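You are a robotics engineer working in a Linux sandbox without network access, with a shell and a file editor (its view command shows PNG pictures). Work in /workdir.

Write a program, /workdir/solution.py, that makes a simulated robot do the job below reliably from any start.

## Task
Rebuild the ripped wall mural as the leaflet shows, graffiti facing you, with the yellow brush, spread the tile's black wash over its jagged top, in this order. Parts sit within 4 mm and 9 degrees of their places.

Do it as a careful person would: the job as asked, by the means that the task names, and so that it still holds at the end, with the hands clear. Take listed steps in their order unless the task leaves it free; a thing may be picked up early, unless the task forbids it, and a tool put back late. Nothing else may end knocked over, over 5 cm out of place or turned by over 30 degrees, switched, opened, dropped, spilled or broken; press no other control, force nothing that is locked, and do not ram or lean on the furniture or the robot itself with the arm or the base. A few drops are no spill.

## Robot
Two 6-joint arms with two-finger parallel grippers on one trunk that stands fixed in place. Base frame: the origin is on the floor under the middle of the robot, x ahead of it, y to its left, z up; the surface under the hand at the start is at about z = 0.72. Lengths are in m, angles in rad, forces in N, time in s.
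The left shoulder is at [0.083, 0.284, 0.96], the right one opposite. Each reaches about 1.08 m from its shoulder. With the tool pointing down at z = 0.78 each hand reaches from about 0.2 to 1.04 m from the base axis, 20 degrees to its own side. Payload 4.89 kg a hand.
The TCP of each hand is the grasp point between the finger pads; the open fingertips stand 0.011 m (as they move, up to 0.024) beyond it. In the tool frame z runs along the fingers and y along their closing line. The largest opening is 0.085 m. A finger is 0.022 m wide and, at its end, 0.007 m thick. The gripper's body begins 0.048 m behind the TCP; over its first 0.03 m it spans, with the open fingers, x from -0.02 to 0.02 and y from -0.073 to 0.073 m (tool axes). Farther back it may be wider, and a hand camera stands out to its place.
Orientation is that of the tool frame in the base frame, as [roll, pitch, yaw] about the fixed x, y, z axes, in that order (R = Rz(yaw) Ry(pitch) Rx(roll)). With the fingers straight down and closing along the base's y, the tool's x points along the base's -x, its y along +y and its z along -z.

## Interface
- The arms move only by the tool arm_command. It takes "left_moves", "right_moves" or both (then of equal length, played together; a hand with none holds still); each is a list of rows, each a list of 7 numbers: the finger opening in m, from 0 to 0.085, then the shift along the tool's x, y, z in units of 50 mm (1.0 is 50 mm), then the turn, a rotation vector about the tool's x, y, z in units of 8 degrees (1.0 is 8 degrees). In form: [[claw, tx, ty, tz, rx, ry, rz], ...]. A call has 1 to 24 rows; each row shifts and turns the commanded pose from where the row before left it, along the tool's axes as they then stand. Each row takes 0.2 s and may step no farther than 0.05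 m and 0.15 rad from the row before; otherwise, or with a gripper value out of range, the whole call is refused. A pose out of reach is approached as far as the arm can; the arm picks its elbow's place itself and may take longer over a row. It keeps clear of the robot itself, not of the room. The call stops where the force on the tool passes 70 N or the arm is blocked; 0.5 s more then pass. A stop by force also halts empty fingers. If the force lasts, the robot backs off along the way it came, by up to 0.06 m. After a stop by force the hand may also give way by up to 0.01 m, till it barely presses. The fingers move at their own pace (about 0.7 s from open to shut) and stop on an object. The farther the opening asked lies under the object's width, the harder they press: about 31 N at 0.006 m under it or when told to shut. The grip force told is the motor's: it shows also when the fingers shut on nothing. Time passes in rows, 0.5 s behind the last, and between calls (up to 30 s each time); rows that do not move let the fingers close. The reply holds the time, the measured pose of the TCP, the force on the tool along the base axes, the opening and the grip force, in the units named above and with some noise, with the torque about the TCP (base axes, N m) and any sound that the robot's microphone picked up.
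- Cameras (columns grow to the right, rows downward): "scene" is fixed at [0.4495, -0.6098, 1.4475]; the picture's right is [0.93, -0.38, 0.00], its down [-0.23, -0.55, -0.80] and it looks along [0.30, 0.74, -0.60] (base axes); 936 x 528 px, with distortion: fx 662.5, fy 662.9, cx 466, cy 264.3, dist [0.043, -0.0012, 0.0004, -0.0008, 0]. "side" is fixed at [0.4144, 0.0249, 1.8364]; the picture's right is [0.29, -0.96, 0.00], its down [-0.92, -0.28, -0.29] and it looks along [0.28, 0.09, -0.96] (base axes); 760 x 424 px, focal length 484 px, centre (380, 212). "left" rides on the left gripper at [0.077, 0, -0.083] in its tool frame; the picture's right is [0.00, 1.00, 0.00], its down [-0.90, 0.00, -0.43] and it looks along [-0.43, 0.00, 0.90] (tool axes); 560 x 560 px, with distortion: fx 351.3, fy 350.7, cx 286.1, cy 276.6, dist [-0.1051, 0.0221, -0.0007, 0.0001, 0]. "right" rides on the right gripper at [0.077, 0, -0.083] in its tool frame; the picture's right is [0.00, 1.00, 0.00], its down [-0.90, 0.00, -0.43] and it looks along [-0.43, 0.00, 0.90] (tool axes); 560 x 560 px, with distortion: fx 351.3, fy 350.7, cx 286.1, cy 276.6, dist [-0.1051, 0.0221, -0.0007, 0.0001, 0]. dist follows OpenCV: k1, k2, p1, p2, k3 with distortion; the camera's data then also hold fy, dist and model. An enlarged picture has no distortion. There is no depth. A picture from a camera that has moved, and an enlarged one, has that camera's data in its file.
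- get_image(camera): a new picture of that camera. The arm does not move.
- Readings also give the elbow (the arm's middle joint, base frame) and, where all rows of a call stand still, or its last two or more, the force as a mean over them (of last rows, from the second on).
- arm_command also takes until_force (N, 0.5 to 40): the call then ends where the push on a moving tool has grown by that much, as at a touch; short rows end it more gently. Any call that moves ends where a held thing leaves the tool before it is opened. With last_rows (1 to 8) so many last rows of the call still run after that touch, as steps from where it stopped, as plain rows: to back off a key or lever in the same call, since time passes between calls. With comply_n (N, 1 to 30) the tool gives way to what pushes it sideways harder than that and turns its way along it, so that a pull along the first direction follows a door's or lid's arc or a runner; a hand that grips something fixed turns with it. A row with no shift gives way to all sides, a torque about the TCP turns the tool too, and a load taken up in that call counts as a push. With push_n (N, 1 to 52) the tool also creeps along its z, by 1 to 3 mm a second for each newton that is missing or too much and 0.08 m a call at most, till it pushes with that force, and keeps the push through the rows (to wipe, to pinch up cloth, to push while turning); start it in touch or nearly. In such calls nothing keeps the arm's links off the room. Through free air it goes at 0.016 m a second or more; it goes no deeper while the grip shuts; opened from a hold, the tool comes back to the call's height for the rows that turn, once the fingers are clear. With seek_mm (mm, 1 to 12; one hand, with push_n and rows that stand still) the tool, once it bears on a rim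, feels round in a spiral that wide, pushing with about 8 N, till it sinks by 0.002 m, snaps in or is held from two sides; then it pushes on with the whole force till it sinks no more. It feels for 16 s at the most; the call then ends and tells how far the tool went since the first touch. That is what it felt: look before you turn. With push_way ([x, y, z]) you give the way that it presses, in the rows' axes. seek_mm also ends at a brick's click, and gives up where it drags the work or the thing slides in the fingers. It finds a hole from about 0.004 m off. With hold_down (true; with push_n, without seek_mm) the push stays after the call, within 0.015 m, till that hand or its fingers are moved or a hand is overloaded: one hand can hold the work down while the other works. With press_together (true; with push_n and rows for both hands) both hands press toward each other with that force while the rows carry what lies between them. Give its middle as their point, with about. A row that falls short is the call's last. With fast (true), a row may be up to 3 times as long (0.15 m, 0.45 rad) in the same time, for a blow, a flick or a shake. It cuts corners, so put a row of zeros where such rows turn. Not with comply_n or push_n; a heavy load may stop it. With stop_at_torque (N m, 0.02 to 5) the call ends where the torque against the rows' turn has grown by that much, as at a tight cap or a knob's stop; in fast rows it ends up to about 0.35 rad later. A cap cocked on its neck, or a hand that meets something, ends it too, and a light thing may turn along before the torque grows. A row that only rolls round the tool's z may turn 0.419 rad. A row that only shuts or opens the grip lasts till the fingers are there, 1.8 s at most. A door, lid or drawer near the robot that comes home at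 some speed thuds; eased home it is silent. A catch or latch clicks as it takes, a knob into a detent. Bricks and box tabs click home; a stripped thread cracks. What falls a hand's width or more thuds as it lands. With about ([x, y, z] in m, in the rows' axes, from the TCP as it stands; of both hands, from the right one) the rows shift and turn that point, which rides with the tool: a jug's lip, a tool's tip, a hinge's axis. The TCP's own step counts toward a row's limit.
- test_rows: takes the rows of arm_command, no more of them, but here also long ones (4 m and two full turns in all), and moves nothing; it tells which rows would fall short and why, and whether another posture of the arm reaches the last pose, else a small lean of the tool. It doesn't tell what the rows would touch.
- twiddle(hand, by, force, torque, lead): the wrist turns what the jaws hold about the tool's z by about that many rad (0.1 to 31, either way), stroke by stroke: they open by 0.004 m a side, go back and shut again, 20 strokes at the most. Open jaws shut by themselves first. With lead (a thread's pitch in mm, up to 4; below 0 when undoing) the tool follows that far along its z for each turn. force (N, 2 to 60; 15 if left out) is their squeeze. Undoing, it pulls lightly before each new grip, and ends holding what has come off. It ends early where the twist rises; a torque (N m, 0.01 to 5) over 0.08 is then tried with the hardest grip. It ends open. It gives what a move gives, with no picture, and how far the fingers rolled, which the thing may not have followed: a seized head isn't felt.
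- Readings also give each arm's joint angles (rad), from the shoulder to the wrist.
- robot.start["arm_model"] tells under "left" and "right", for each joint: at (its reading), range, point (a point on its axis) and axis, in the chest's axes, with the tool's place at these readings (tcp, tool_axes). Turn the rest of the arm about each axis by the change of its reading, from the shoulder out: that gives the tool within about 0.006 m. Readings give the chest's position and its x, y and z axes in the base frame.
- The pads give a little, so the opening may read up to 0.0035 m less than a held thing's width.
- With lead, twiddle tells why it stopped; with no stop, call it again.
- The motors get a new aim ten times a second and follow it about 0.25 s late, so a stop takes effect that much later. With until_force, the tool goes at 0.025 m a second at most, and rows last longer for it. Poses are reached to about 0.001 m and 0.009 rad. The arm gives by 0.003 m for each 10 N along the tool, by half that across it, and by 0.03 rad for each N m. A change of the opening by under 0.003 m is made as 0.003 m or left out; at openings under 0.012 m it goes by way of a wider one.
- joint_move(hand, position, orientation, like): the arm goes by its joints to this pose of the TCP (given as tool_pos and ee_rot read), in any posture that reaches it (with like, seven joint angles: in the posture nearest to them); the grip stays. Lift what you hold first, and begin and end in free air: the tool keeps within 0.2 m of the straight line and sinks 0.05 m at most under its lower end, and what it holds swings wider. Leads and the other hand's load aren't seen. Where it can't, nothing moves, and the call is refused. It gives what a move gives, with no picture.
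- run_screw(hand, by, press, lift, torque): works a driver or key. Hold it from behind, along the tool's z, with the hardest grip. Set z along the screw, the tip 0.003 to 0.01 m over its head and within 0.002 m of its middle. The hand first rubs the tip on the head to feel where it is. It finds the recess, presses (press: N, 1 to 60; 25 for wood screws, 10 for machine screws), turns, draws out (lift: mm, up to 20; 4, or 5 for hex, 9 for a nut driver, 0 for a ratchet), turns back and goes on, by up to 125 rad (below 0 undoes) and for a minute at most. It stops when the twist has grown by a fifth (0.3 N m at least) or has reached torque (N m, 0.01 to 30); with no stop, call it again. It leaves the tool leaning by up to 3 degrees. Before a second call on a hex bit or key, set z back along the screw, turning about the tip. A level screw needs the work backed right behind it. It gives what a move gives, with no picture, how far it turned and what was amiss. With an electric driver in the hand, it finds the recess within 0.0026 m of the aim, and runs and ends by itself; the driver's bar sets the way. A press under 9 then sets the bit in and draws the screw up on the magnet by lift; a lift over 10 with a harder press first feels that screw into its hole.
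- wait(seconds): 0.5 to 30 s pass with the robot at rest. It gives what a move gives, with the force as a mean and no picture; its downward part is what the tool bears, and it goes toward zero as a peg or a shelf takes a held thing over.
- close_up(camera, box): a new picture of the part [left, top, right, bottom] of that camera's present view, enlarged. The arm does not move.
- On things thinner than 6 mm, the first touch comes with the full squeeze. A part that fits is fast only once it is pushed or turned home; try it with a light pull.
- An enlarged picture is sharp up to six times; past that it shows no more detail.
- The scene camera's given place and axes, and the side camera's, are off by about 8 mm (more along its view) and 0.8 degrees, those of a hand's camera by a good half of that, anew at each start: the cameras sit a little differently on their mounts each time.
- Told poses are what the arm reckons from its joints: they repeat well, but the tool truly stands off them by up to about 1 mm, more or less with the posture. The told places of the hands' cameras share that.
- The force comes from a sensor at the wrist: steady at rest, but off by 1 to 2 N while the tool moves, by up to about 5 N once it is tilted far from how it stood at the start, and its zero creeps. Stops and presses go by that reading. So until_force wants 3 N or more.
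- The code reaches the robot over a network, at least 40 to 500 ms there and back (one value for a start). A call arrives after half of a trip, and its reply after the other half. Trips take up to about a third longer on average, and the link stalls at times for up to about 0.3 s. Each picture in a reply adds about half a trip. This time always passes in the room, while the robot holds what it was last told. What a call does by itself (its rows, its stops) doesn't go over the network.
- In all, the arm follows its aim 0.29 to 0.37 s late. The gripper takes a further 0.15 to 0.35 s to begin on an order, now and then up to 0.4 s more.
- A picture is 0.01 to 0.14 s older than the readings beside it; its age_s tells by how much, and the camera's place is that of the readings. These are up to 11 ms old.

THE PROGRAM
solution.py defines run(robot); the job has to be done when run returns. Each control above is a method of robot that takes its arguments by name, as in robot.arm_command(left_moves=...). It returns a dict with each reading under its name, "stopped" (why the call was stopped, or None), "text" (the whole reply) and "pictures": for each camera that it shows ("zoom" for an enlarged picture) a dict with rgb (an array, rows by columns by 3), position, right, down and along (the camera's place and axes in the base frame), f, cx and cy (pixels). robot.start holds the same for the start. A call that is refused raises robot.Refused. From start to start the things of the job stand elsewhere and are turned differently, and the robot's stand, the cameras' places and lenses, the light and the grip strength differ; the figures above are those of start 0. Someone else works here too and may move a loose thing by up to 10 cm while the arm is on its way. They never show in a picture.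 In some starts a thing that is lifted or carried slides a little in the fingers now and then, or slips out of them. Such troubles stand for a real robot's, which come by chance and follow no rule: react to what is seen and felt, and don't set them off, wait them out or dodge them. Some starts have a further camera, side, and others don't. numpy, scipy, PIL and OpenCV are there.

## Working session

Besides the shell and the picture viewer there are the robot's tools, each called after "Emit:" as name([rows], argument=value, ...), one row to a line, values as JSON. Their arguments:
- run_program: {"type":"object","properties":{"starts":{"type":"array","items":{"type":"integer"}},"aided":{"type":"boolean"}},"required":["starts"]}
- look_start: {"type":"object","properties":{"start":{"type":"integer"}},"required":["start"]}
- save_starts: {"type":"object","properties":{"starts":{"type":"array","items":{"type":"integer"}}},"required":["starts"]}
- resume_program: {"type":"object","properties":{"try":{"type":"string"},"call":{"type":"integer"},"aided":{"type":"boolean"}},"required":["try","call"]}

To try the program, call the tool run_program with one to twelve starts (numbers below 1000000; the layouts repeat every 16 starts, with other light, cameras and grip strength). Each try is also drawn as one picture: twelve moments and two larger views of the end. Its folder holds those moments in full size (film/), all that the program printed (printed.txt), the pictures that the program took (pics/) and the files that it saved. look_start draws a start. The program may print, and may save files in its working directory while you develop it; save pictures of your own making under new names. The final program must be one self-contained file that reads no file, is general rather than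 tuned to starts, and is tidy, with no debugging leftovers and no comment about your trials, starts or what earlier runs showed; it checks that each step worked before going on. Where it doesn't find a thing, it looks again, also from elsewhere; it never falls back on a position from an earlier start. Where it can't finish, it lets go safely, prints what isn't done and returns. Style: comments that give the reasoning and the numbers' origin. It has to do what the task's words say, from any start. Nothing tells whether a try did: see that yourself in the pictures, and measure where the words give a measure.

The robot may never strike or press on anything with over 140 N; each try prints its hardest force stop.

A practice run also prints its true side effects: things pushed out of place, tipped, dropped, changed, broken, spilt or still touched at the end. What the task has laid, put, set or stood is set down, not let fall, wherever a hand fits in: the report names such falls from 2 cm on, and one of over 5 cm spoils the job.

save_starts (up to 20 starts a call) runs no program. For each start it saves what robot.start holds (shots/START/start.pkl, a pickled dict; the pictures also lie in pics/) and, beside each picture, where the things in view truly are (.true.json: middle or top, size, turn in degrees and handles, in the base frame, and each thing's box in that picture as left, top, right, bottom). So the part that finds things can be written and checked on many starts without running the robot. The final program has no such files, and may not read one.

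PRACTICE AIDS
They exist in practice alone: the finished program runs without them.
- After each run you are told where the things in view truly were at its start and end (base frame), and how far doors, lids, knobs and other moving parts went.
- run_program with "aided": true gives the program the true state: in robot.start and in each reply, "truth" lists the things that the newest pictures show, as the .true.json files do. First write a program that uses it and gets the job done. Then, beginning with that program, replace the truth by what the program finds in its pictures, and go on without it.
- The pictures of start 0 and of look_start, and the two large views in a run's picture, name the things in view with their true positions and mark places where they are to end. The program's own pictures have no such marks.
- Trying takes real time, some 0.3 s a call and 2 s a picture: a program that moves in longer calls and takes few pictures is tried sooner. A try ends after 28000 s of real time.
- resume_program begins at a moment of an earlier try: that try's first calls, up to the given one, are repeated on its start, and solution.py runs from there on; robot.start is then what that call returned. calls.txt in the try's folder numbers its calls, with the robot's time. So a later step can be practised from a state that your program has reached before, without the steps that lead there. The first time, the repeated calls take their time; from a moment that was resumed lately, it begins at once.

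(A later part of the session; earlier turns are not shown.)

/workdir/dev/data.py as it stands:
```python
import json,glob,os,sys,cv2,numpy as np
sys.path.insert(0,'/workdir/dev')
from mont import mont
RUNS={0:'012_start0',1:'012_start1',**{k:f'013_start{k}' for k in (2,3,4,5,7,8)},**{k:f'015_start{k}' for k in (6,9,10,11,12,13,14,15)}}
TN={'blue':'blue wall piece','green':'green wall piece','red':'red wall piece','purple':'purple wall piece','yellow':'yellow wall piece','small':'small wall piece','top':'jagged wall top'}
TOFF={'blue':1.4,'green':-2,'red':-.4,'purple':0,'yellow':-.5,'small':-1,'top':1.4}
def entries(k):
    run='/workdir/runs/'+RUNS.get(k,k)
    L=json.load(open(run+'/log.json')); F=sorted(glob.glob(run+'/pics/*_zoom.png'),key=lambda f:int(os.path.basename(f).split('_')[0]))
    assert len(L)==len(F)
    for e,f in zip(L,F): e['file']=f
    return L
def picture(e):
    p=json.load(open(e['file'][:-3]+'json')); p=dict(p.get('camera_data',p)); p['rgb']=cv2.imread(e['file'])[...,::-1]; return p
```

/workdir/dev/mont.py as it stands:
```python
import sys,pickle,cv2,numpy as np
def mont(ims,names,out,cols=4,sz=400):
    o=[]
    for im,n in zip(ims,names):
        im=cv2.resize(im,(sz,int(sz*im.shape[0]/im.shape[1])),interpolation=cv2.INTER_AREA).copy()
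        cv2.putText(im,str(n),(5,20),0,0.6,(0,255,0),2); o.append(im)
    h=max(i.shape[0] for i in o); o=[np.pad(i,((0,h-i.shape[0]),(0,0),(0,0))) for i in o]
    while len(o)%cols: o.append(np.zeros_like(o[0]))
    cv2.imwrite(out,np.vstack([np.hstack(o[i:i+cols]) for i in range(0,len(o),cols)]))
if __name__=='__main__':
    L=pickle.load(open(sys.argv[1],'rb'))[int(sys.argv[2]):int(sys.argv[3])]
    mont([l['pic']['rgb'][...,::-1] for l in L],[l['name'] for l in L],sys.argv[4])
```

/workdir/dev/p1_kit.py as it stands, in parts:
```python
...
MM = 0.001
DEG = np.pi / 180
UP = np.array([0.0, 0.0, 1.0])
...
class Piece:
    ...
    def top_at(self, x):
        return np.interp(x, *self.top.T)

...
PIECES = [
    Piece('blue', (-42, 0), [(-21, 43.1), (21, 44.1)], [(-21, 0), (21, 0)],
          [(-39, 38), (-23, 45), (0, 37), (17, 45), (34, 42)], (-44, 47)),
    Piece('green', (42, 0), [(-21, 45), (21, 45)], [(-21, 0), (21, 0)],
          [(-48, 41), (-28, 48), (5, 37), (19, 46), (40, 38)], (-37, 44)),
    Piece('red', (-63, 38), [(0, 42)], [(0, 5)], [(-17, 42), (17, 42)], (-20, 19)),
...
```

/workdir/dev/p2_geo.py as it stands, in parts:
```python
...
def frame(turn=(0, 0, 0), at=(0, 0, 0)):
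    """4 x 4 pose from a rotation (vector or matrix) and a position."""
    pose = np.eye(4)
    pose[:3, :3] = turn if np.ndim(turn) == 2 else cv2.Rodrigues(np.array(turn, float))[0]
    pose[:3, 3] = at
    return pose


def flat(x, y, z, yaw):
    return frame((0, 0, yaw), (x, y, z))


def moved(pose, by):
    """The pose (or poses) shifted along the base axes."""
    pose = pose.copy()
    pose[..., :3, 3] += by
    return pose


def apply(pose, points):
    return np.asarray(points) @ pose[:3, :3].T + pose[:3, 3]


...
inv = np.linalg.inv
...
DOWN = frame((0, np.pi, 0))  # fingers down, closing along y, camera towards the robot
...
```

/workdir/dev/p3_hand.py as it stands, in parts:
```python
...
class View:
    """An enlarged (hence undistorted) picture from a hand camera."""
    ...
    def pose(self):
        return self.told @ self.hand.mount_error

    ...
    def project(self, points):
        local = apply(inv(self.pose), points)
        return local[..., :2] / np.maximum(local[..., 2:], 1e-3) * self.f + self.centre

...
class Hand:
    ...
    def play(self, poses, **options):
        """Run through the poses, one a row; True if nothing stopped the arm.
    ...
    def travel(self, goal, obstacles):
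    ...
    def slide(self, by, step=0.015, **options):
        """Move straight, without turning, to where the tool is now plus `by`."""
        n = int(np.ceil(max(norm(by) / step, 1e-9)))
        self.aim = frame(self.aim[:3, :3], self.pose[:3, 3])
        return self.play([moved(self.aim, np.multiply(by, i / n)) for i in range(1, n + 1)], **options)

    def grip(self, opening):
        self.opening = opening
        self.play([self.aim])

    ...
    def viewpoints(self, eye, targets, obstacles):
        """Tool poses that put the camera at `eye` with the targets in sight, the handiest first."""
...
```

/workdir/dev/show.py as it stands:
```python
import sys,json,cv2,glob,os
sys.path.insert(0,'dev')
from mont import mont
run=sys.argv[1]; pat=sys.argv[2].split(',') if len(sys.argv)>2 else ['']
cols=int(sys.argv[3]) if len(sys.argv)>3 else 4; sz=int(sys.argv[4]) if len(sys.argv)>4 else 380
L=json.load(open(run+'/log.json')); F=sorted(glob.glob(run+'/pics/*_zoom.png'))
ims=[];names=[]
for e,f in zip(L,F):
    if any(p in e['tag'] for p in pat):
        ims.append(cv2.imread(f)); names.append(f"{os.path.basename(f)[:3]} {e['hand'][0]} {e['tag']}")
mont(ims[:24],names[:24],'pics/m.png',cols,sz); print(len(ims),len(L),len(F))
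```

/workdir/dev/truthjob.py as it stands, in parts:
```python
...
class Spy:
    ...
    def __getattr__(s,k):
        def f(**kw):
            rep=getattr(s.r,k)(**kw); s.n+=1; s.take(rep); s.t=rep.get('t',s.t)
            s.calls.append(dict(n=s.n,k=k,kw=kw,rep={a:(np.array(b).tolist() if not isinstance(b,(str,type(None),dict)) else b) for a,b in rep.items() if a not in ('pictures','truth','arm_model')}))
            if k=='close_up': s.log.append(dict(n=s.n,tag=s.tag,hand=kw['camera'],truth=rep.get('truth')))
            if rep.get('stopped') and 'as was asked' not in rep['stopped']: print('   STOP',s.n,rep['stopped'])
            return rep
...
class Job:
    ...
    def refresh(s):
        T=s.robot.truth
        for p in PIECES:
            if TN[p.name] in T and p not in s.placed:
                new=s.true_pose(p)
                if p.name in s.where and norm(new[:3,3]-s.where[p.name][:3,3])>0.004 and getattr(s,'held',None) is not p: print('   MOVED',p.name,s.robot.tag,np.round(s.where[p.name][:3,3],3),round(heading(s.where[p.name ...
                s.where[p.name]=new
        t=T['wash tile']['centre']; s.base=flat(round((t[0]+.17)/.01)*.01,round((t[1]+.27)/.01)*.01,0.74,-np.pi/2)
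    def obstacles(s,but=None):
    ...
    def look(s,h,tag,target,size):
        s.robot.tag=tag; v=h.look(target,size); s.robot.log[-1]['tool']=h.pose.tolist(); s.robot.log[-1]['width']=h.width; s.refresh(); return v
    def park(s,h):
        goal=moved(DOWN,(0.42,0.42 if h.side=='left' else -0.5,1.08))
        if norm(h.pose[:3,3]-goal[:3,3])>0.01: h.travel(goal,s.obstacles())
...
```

View /workdir/pics/m.png

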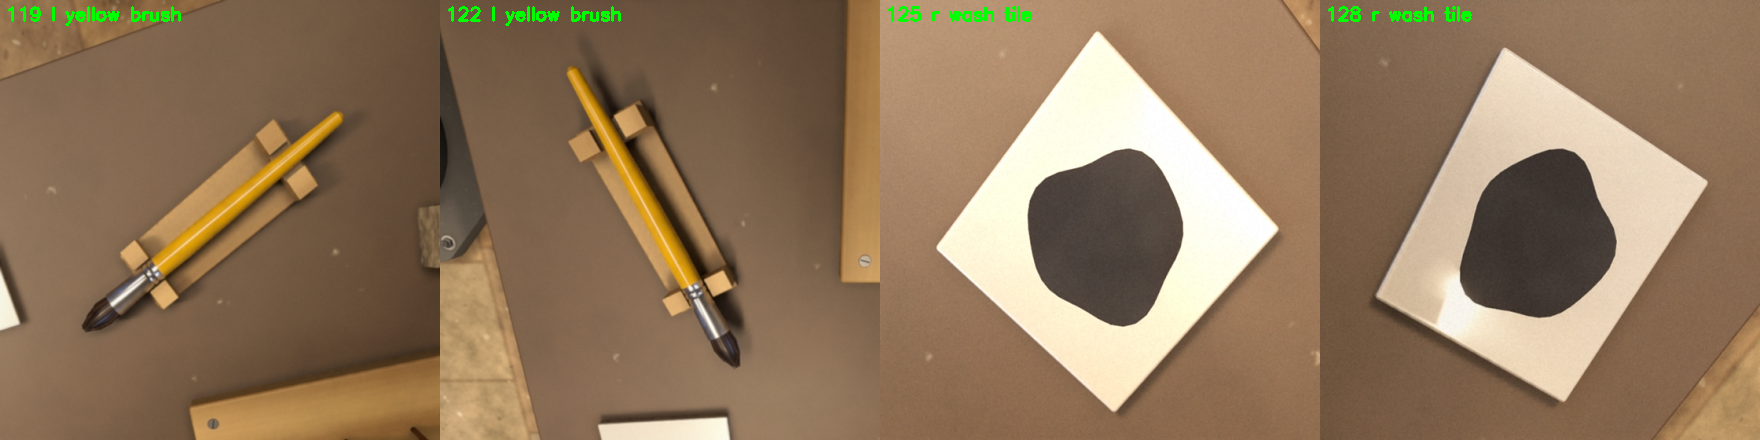

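```bash
cd /workdir; python3 - <<'E'
import pickle,numpy as np
s=pickle.load(open('shots/0/start.pkl','rb'))
def plain(o):
    if isinstance(o,dict): return {k:plain(v) for k,v in o.items() if k!='rgb'}
    return np.array(o).tolist() if isinstance(o,(np.ndarray,list,tuple)) else o
open('dev/start0lit.py','w').write('\nARM='+repr(plain(s['arm_model']))+'\nLENS='+repr(plain({k:s['pictures'][k] for k in ('left','right')}))+'\n')
E
cat > dev/ex_paint.py <<'E'

def ori(yaw,tilt): return frame((0,0,yaw))@DOWN@frame((0,tilt,0))
class Job3(Job):
    def work(s):
        L,R=s.hands; h=L; s.robot.get_image(camera='scene'); s.robot.truth['wash tile']=dict(centre=[0.65,-0.2,0.724],size=[.096,.096,.008],yaw=0); s.refresh(); s.placed=list(PIECES); s.where={p.name:s.base for p in PIECES}
        B=s.base; top=PIECES[-1]; seat=B@frame(at=top.seat)
        yaw=-125*DEG; c=np.array([0.642,0.015,0.744]); ex=np.array([np.cos(yaw),np.sin(yaw),0])
        g=ori(yaw+np.pi,42*DEG); g=moved(g,c+0.022*ex-g[:3,2]*0.016)
        h.opening=0.036; h.travel(moved(g,UP*0.07),s.obstacles()); s.look(h,'hover brush',c,0.22)
        h.slide(-UP*0.07,0.005,until_force=6); s.look(h,'down brush',c+0.05*ex,0.15); h.grip(0); print('w',h.width,h.reply['left_grip_force'])
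        s.look(h,'shut brush',c+0.07*ex,0.08)
        tip=apply(inv(h.pose),c+0.095*ex)*(1,0,1); h.slide(UP*0.12)
        A=ori(0,-45*DEG)
        def at(p): return moved(A,np.array(p)-A[:3,:3]@tip)
        def now(): return apply(h.pose,tip)
        def dip():
            T=np.array([0.65,-0.2,0.728]); h.travel(at((now()[0],now()[1],0.93)),[]); h.travel(at(T+UP*0.2),[]); h.travel(at(T+UP*0.012),[])
            s.look(h,'before dip',now(),0.07); f=h.force
            h.slide(-UP*0.025,0.001,until_force=3); print('tile at',np.round(now(),4),f,h.force); h.slide(UP*0.03); s.look(h,'after dip',now(),0.07)
            h.travel(at(T+UP*0.2),[])
        def shot(tag):
            h.travel(at(apply(seat,(0,0.045,0.11))),[]); s.look(h,tag,apply(seat,(0,0,0.05)),0.15)
        def lane(y,x0,x1,force,step):
            h.travel(at(apply(seat,(x0,y,0.075))),[]); h.travel(at(apply(seat,(x0,y,top.top_at(x0)+0.008))),[]); f0=h.force
            h.slide(-UP*0.02,0.001,until_force=3); z0=apply(inv(seat),now()); out=[]
            for a,b in zip(np.linspace(x0,x1,4),np.linspace(x0,x1,4)[1:]):
                h.aim=frame(h.aim[:3,:3],h.pose[:3,3])
                xs=np.linspace(a,b,int(abs(b-a)/step)+1)[1:]
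                h.play([moved(h.aim,B[:3,:3]@(x-a,0,top.top_at(x)-top.top_at(a))) for x in xs],push_n=float(max(1,force+f0[2])),push_way=[float(v) for v in -h.aim[2,:3]])
                out.append((np.round(apply(inv(seat),now())*1000,1).tolist(),np.round(h.force-f0,1).tolist(),h.reply['stopped']))
            print('lane',y,'f0',f0,'touch',np.round(z0*1000,1),*out,'t',s.robot.t)
            h.slide(UP*0.03)
        h.travel(at((0.64,0.02,0.93)),[]); shot('dry'); dip()
        for k,y in enumerate((0,-0.01,0.01)):
            lane(y,-0.052,0.05,3,0.002); shot(f'lane{k}')
        print(h.reply['text'][:0],s.robot.truth.get('yellow brush'))
        dip()
        for k,y in enumerate((0,-0.01,0.01)):
            lane(y,-0.052,0.05,3,0.002); shot(f'lane{k+3}')
        h.travel(at((0.6,0.3,0.95)),[]); R.travel(R.viewpoints(apply(B,(0.03,-0.05,0.4)),apply(seat,[(-0.07,0,0.05),(0.1,0,0.05)]),s.obstacles())[0],s.obstacles()); s.look(R,'final',apply(seat,(0.02,0,0.05)),0.19)
def run(robot):
    robot.start['arm_model']=ARM; robot.start['pictures']={k:dict(v,rgb=np.zeros((560,560,3))) for k,v in LENS.items()}
    r=Spy(robot)
    try: Job3(r).work()
    except Trouble as e: print('FAILED',e,r.n,r.tag)
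    finally: json.dump(r.log,open('log.json','w')); json.dump(r.calls,open('calls.json','w'),default=str)
E
cat dev/p1_kit.py dev/p2_geo.py dev/p3_hand.py dev/truthjob.py dev/start0lit.py dev/ex_paint.py > solution.py
```

```text
(no output)
```

Emit:
resume_program(try="runs/012_start0", call=207, aided=true)

```text
start 0: the program ran to its end; ended at 538 s after 85 calls; force stops 0; side effects: none; picture: runs/016_start0/film.png
truly, at the start (base frame, m): blue wall piece middle [0.794, -0.175, 0.743], turned -102.0 degrees; green wall piece middle [0.799, 0.329, 0.744], turned -120.0 degrees; red wall piece middle [0.727, 0.179, 0.741], turned -86.0 degrees; purple wall piece middle [0.641, 0.205, 0.741], turned -171.0 degrees; yellow wall piece middle [0.891, 0.487, 0.741], turned 83.0 degrees; small wall piece middle [0.977, -0.193, 0.736], turned 72.0 degrees; jagged wall top middle [0.67, 0.357, 0.748], turned 4.0 degrees; yellow brush middle [0.642, 0.015, 0.744], turned -125.0 degrees; wash tile middle [0.65, -0.2, 0.724], turned -87.0 degrees; brush rest middle [0.648, 0.023, 0.732], turned -125.0 degrees; mould plate middle [0.71, -0.342, 0.75], turned -90.0 degrees; mould plate middle [0.71, -0.386, 0.75], turned -90.0 degrees
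truly, at the end (base frame, m): blue wall piece middle [0.821, 0.11, 0.763], turned -90.0 degrees; green wall piece middle [0.82, 0.029, 0.764], turned -90.0 degrees; red wall piece middle [0.82, 0.133, 0.799], turned -90.0 degrees; purple wall piece middle [0.82, 0.007, 0.799], turned -90.0 degrees; yellow wall piece middle [0.821, 0.07, 0.799], turned -90.0 degrees; small wall piece middle [0.821, 0.008, 0.836], turned -90.0 degrees; jagged wall top middle [0.82, 0.089, 0.848], turned 89.0 degrees; yellow brush middle [0.605, 0.299, 1.046], turned 176.0 degrees; leaflet middle [1.007, 0.081, 0.853], turned -85.0 degrees; brush rest middle [0.648, 0.022, 0.732], turned -125.0 degrees
w 0.0133 30.9
tile at [ 0.6498 -0.1993  0.7279] [ 0.2 -0.9  1.1] [ 1.3 -1.   2.3]
lane 0 f0 [ 0.5 -0.9  1.7] touch [-53.3   0.3  53.1] ([-18.5, 0.1, 54.0], [0.6, 0.9, 1.7], None) ([15.4, -0.3, 50.1], [0.3, 0.7, 0.5], None) ([49.3, 0.0, 45.6], [0.3, 0.9, 0.8], None) t 406.7
lane -0.01 f0 [ 0.9 -1.2  1. ] touch [-52.3 -10.   52.8] ([-19.2, -9.7, 54.0], [-0.3, 1.3, 2.0], None) ([15.6, -10.0, 50.1], [-0.5, 0.8, 0.5], None) ([49.2, -10.0, 45.5], [-0.8, 0.5, 1.8], None) t 427.8
lane 0.01 f0 [ 0.4 -0.6  1.6] touch [-52.7  10.4  52.9] ([-19.1, 10.8, 53.8], [0.0, 0.6, 2.1], None) ([14.4, 10.7, 50.0], [1.0, 0.5, 2.4], None) ([48.9, 10.3, 46.0], [0.1, 0.2, 1.6], None) t 448.8
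 {'name': 'yellow brush', 'centre': [0.871, 0.09, 1.025], 'size': [0.19, 0.016, 0.016], 'yaw': 174.0, 'tilt': 86, 'foot_top_z': [0.93, 1.121]}
tile at [ 0.6496 -0.1988  0.7277] [ 1.2 -1.4  1.7] [ 1.  -1.5  2.6]
lane 0 f0 [ 0.4 -1.2  1.3] touch [-52.8   0.2  52.8] ([-18.8, 0.2, 53.8], [1.1, 1.2, 1.9], None) ([15.7, 0.2, 49.9], [0.4, 0.6, 0.1], None) ([48.6, 0.3, 45.9], [0.4, 0.4, 1.4], None) t 485.1
lane -0.01 f0 [ 0.9 -0.8  1. ] touch [-51.9  -9.5  52.8] ([-18.1, -10.1, 53.8], [-0.4, 0.4, 1.8], None) ([15.3, -9.7, 49.9], [0.3, 0.5, 0.1], None) ([49.2, -10.1, 45.4], [-1.1, 0.8, 2.4], None) t 506.2
lane 0.01 f0 [ 0.2 -1.   1.6] touch [-52.6   9.8  52.9] ([-18.3, 10.0, 53.9], [0.7, 1.0, 0.5], None) ([14.7, 10.1, 49.9], [1.0, 1.0, 2.6], None) ([49.3, 10.1, 45.5], [0.6, 0.9, 3.6], None) t 527.3
```

```bash
cd /workdir; python3 dev/show.py runs/016_start0 '' 5 360
```

```text
15 15 15
```

View /workdir/pics/m.png

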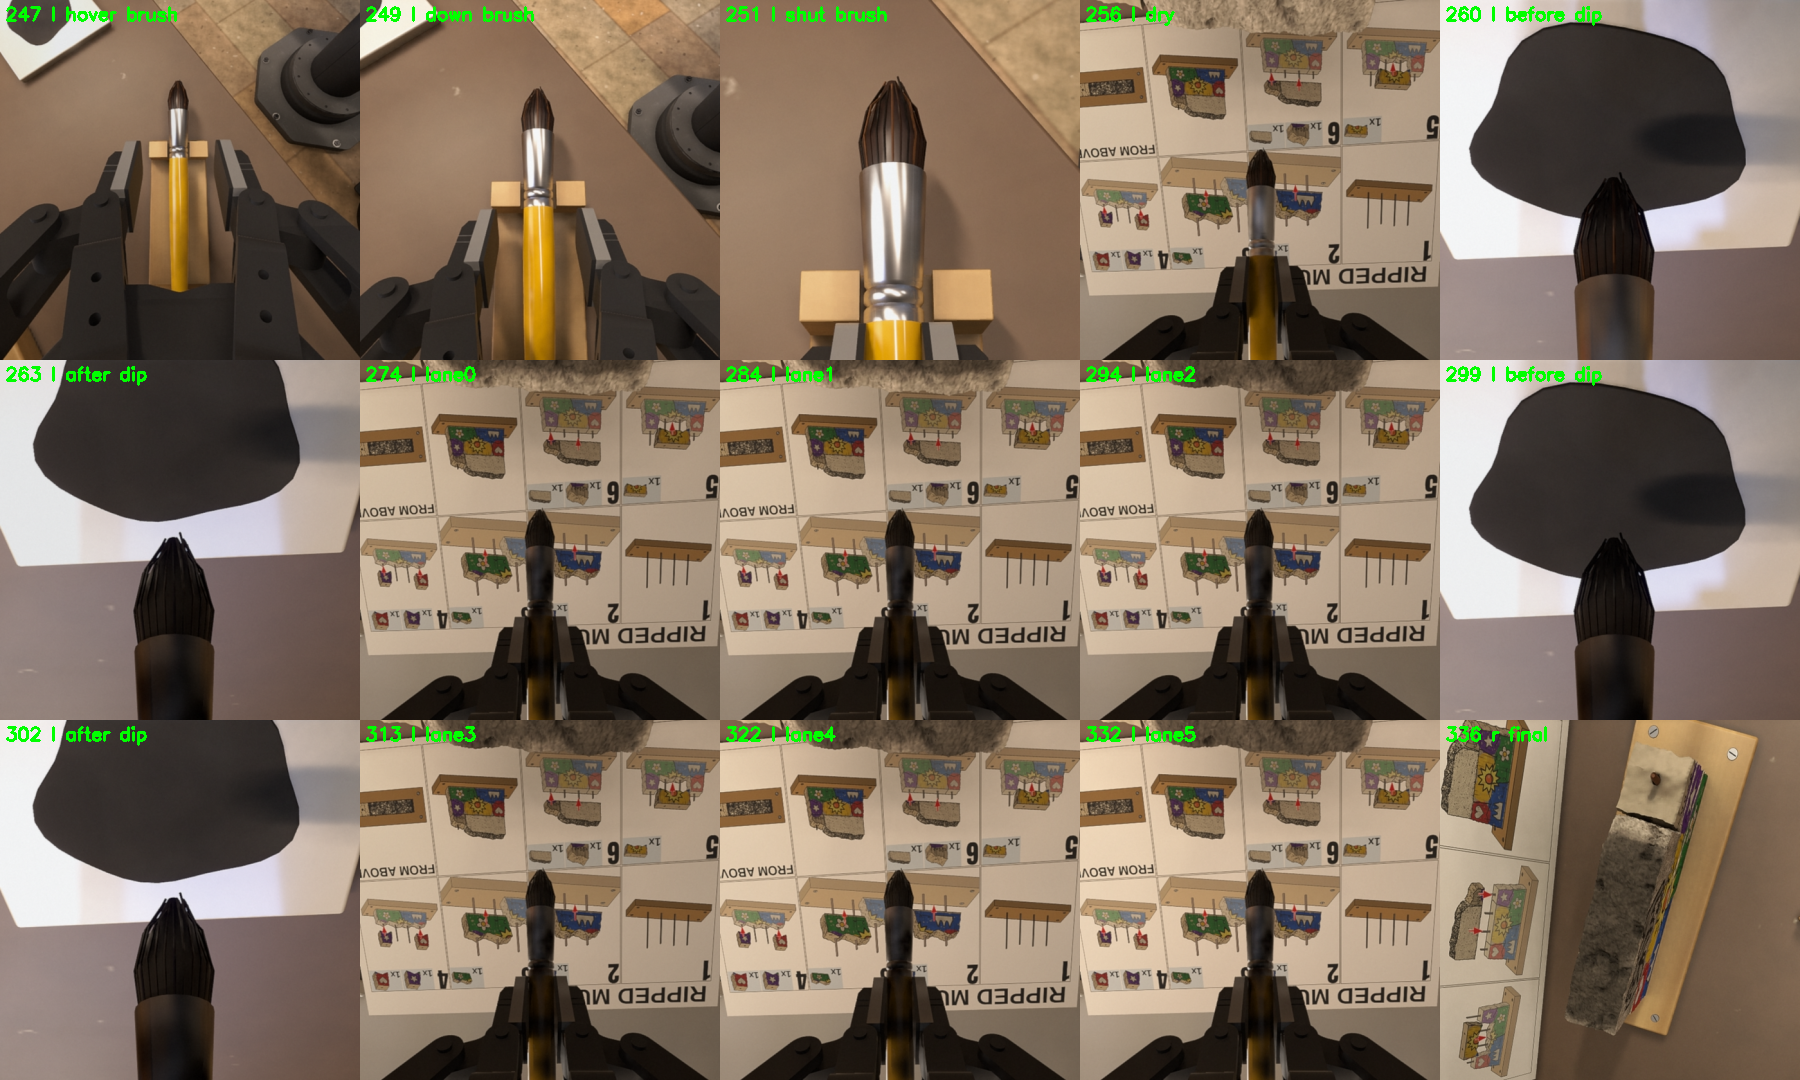

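```bash
cd /workdir; python3 - <<'E'
import sys; sys.path.insert(0,'dev')
from mont import mont
import cv2
mont([cv2.imread('runs/016_start0/pics/336_zoom.png'),cv2.imread('runs/012_start0/pics/242_zoom.png')],['painted','dry'],'pics/m.png',2,900)
E
```

```text
(no output)
```

View /workdir/pics/m.png

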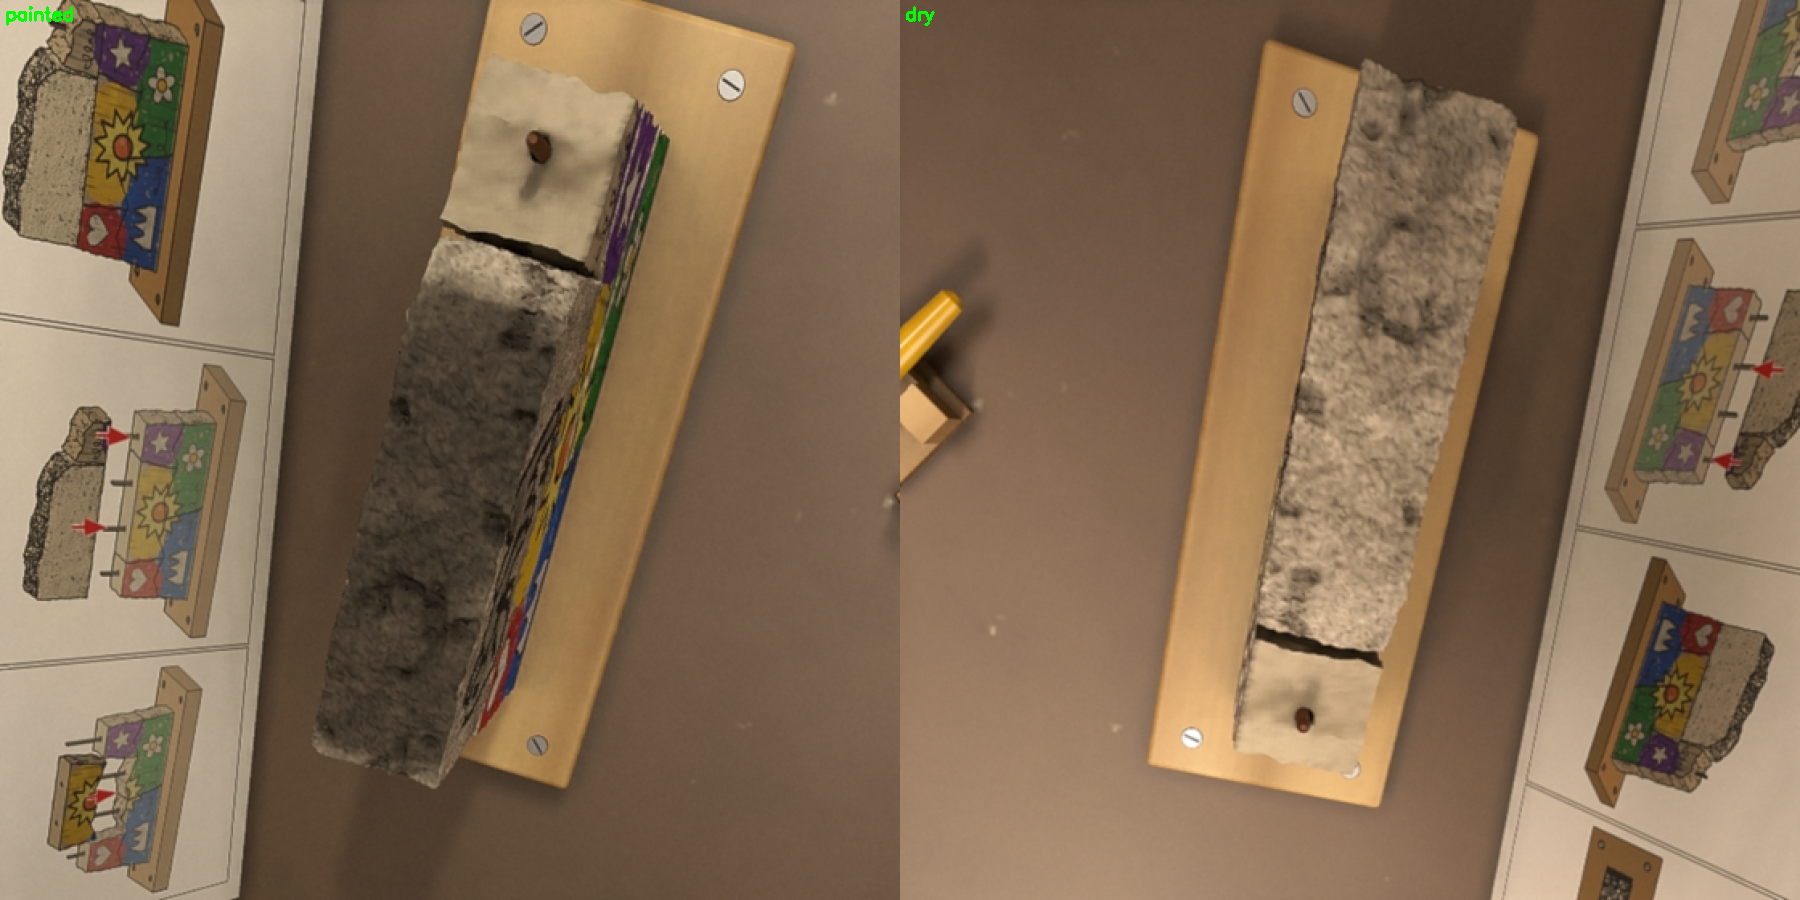

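```bash
cd /workdir; python3 - <<'E'
s=open('dev/ex_paint.py').read()
a=s.index("        def shot(tag):"); b=s.index("        def lane")
s=s[:a]+"""        def shot(tag):
            h.travel(at(apply(seat,(-0.1,-0.02,0.09))),[]); s.look(R,tag,apply(seat,(0.02,0,0.04)),0.17)
"""+s[b:]
a=s.index("        h.travel(at((0.64,0.02,0.93)),[]); shot('dry')"); b=s.index("def run(robot)")
s=s[:a]+"""        h.travel(at((0.64,0.02,0.93)),[]); dip(); h.travel(at((0.7,0.15,0.93)),[])
        eye=apply(B,(0.22,-0.03,0.4)); V=R.viewpoints(eye,apply(seat,[(-0.07,0,0.05),(0.1,0,0.05)]),s.obstacles()); V=V[np.argmin(V[:,1,3]+0.3*V[:,1,2]*-1)]
        R.travel(V,s.obstacles()); shot('dry')
        for k,y in enumerate((0,-0.01,0.01,0,-0.01,0.01)):
            lane(y,-0.054,0.057,3,0.002); shot(f'lane{k}')
        for j in range(2):
            s.park(R); dip(); h.travel(at((0.7,0.15,0.93)),[]); R.travel(V,s.obstacles())
            for k,y in enumerate((0,-0.01,0.01)):
                lane(y,-0.054,0.057,3,0.002); shot(f'lane{k+6+3*j}')
        print(s.robot.truth.get('yellow brush'))
"""+s[b:]
s=s.replace("print('lane',y,'f0',f0,'touch',np.round(z0*1000,1),*out,'t',s.robot.t)","print('lane',y,'touch',np.round(z0*1000,1),out[-1])")
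open('dev/ex_paint.py','w').write(s)
E
cat dev/p1_kit.py dev/p2_geo.py dev/p3_hand.py dev/truthjob.py dev/start0lit.py dev/ex_paint.py > solution.py
```

```text
(no output)
```

Emit:
resume_program(try="runs/012_start0", call=207, aided=true)

```text
start 0: the program ran to its end; ended at 709 s after 152 calls; force stops 0; side effects: none; picture: runs/017_start0/film.png
truly, at the start (base frame, m): blue wall piece middle [0.794, -0.175, 0.743], turned -102.0 degrees; green wall piece middle [0.799, 0.329, 0.744], turned -120.0 degrees; red wall piece middle [0.727, 0.179, 0.741], turned -86.0 degrees; purple wall piece middle [0.641, 0.205, 0.741], turned -171.0 degrees; yellow wall piece middle [0.891, 0.487, 0.741], turned 83.0 degrees; small wall piece middle [0.977, -0.193, 0.736], turned 72.0 degrees; jagged wall top middle [0.67, 0.357, 0.748], turned 4.0 degrees; yellow brush middle [0.642, 0.015, 0.744], turned -125.0 degrees; wash tile middle [0.65, -0.2, 0.724], turned -87.0 degrees; brush rest middle [0.648, 0.023, 0.732], turned -125.0 degrees; mould plate middle [0.71, -0.342, 0.75], turned -90.0 degrees; mould plate middle [0.71, -0.386, 0.75], turned -90.0 degrees
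truly, at the end (base frame, m): blue wall piece middle [0.821, 0.11, 0.763], turned -90.0 degrees; green wall piece middle [0.82, 0.029, 0.764], turned -90.0 degrees; red wall piece middle [0.821, 0.133, 0.799], turned -90.0 degrees; purple wall piece middle [0.82, 0.007, 0.799], turned -90.0 degrees; yellow wall piece middle [0.821, 0.07, 0.799], turned -90.0 degrees; small wall piece middle [0.821, 0.008, 0.836], turned -90.0 degrees; jagged wall top middle [0.82, 0.089, 0.848], turned 89.0 degrees; yellow brush middle [0.805, 0.191, 1.006], turned 176.0 degrees; leaflet middle [1.007, 0.081, 0.853], turned -85.0 degrees; wash tile middle [0.65, -0.2, 0.724], turned -87.0 degrees; brush rest middle [0.648, 0.022, 0.732], turned -125.0 degrees; mould plate middle [0.71, -0.342, 0.75], turned -90.0 degrees; mould plate middle [0.71, -0.386, 0.75], turned -90.0 degrees; mould side middle [0.826, -0.43, 0.756], turned -90.0 degrees; mould side middle [0.874, -0.43, 0.756], turned 90.0 degrees; mould plate middle [0.71, -0.43, 0.75], turned -90.0 degrees
w 0.0133 30.4
tile at [ 0.65   -0.1993  0.7277] [ 0.6 -1.2  2.1] [ 0.9 -1.1  2. ]
lane 0 touch [-55.    0.1  53. ] ([59.3, 0.5, 40.6], [-0.3, 0.8, -0.4], None)
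lane -0.01 touch [-54.  -10.   52.7] ([59.5, -10.0, 41.4], [-0.1, 0.3, -0.4], None)
lane 0.01 touch [-54.2  10.4  52.8] ([59.2, 10.5, 41.0], [-0.2, 0.8, -0.1], None)
lane 0 touch [-54.2   0.2  52.8] ([59.0, 0.8, 39.6], [0.1, -0.1, -0.5], None)
lane -0.01 touch [-54.  -10.3  52.8] ([59.1, -10.0, 41.0], [0.6, 0.3, -0.5], None)
lane 0.01 touch [-54.5   9.5  52.9] ([58.6, 10.0, 41.4], [-0.1, 0.2, 0.4], None)
tile at [ 0.6504 -0.1997  0.7279] [ 0.7 -1.   1.2] [ 1.1 -1.2  2.5]
lane 0 touch [-55.   -0.3  52.8] ([58.7, 0.4, 39.6], [-0.3, 0.7, -0.6], None)
lane -0.01 touch [-54.1 -10.   52.8] ([59.3, -10.0, 40.4], [0.2, 0.6, 0.2], None)
lane 0.01 touch [-54.    9.8  52.4] ([59.4, 9.9, 40.8], [0.0, -0.3, -0.3], None)
tile at [ 0.6507 -0.1995  0.7276] [ 0.8 -1.   1.2] [ 0.9 -0.3  2.8]
lane 0 touch [-54.7  -0.   52.7] ([59.3, 0.8, 40.3], [-0.7, 0.0, -0.9], None)
lane -0.01 touch [-53.8  -9.3  53. ] ([59.3, -8.8, 41.0], [-0.2, 0.7, -0.2], None)
lane 0.01 touch [-53.9   9.3  52.7] ([59.1, 10.3, 40.4], [0.1, 0.5, -0.3], None)
{'name': 'yellow brush', 'centre': [0.805, 0.191, 1.006], 'size': [0.19, 0.016, 0.016], 'yaw': 176.0, 'tilt': 86, 'foot_top_z': [0.911, 1.101]}
```

```bash
cd /workdir; cat > dev/paintmap.py <<'E'
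import sys; sys.path.insert(0,'/workdir/dev')
from data import *
exec(open('dev/p1_kit.py').read()); exec(open('dev/p2_geo.py').read()); exec(open('dev/p3_hand.py').read())
class H: pass
h=H(); h.mount_error=frame(np.array([-0.55,0,0.2])*DEG,np.array([0.6,2.1,-1.7])*MM); h.pose=None
top=PIECES[-1]; seat=flat(0.82,0.07,0.74,-np.pi/2)@frame(at=top.seat)
X,Y=np.meshgrid(np.arange(-65,100,0.3)*MM,np.arange(22,-22,-0.3)*MM)
Z=np.where(X<0.063,top.top_at(X),0.024)
ims=[];names=[];ref=None
for e in entries(sys.argv[1]):
    if e['tag'].startswith(('dry','lane')):
        v=View(picture(e),h); px=v.project(apply(seat,np.stack([X,Y,Z],-1))).astype(np.float32)
        im=cv2.remap(v.rgb,px[...,0],px[...,1],1); g=cv2.GaussianBlur(im.mean(2),(0,0),5); g/=np.median(g[50:100,460:480])
        if ref is None: ref=g
        r=g/ref; ims+=[im[...,::-1].astype(np.uint8),cv2.applyColorMap(np.clip(r*255,0,255).astype(np.uint8),cv2.COLORMAP_JET)]; names+=[e['tag'],'%.2f'%np.median(r[30:115,30:380])]
mont(ims,names,'pics/m.png',4,480)
E
python3 dev/paintmap.py 017_start0
```

```text
(no output)
```

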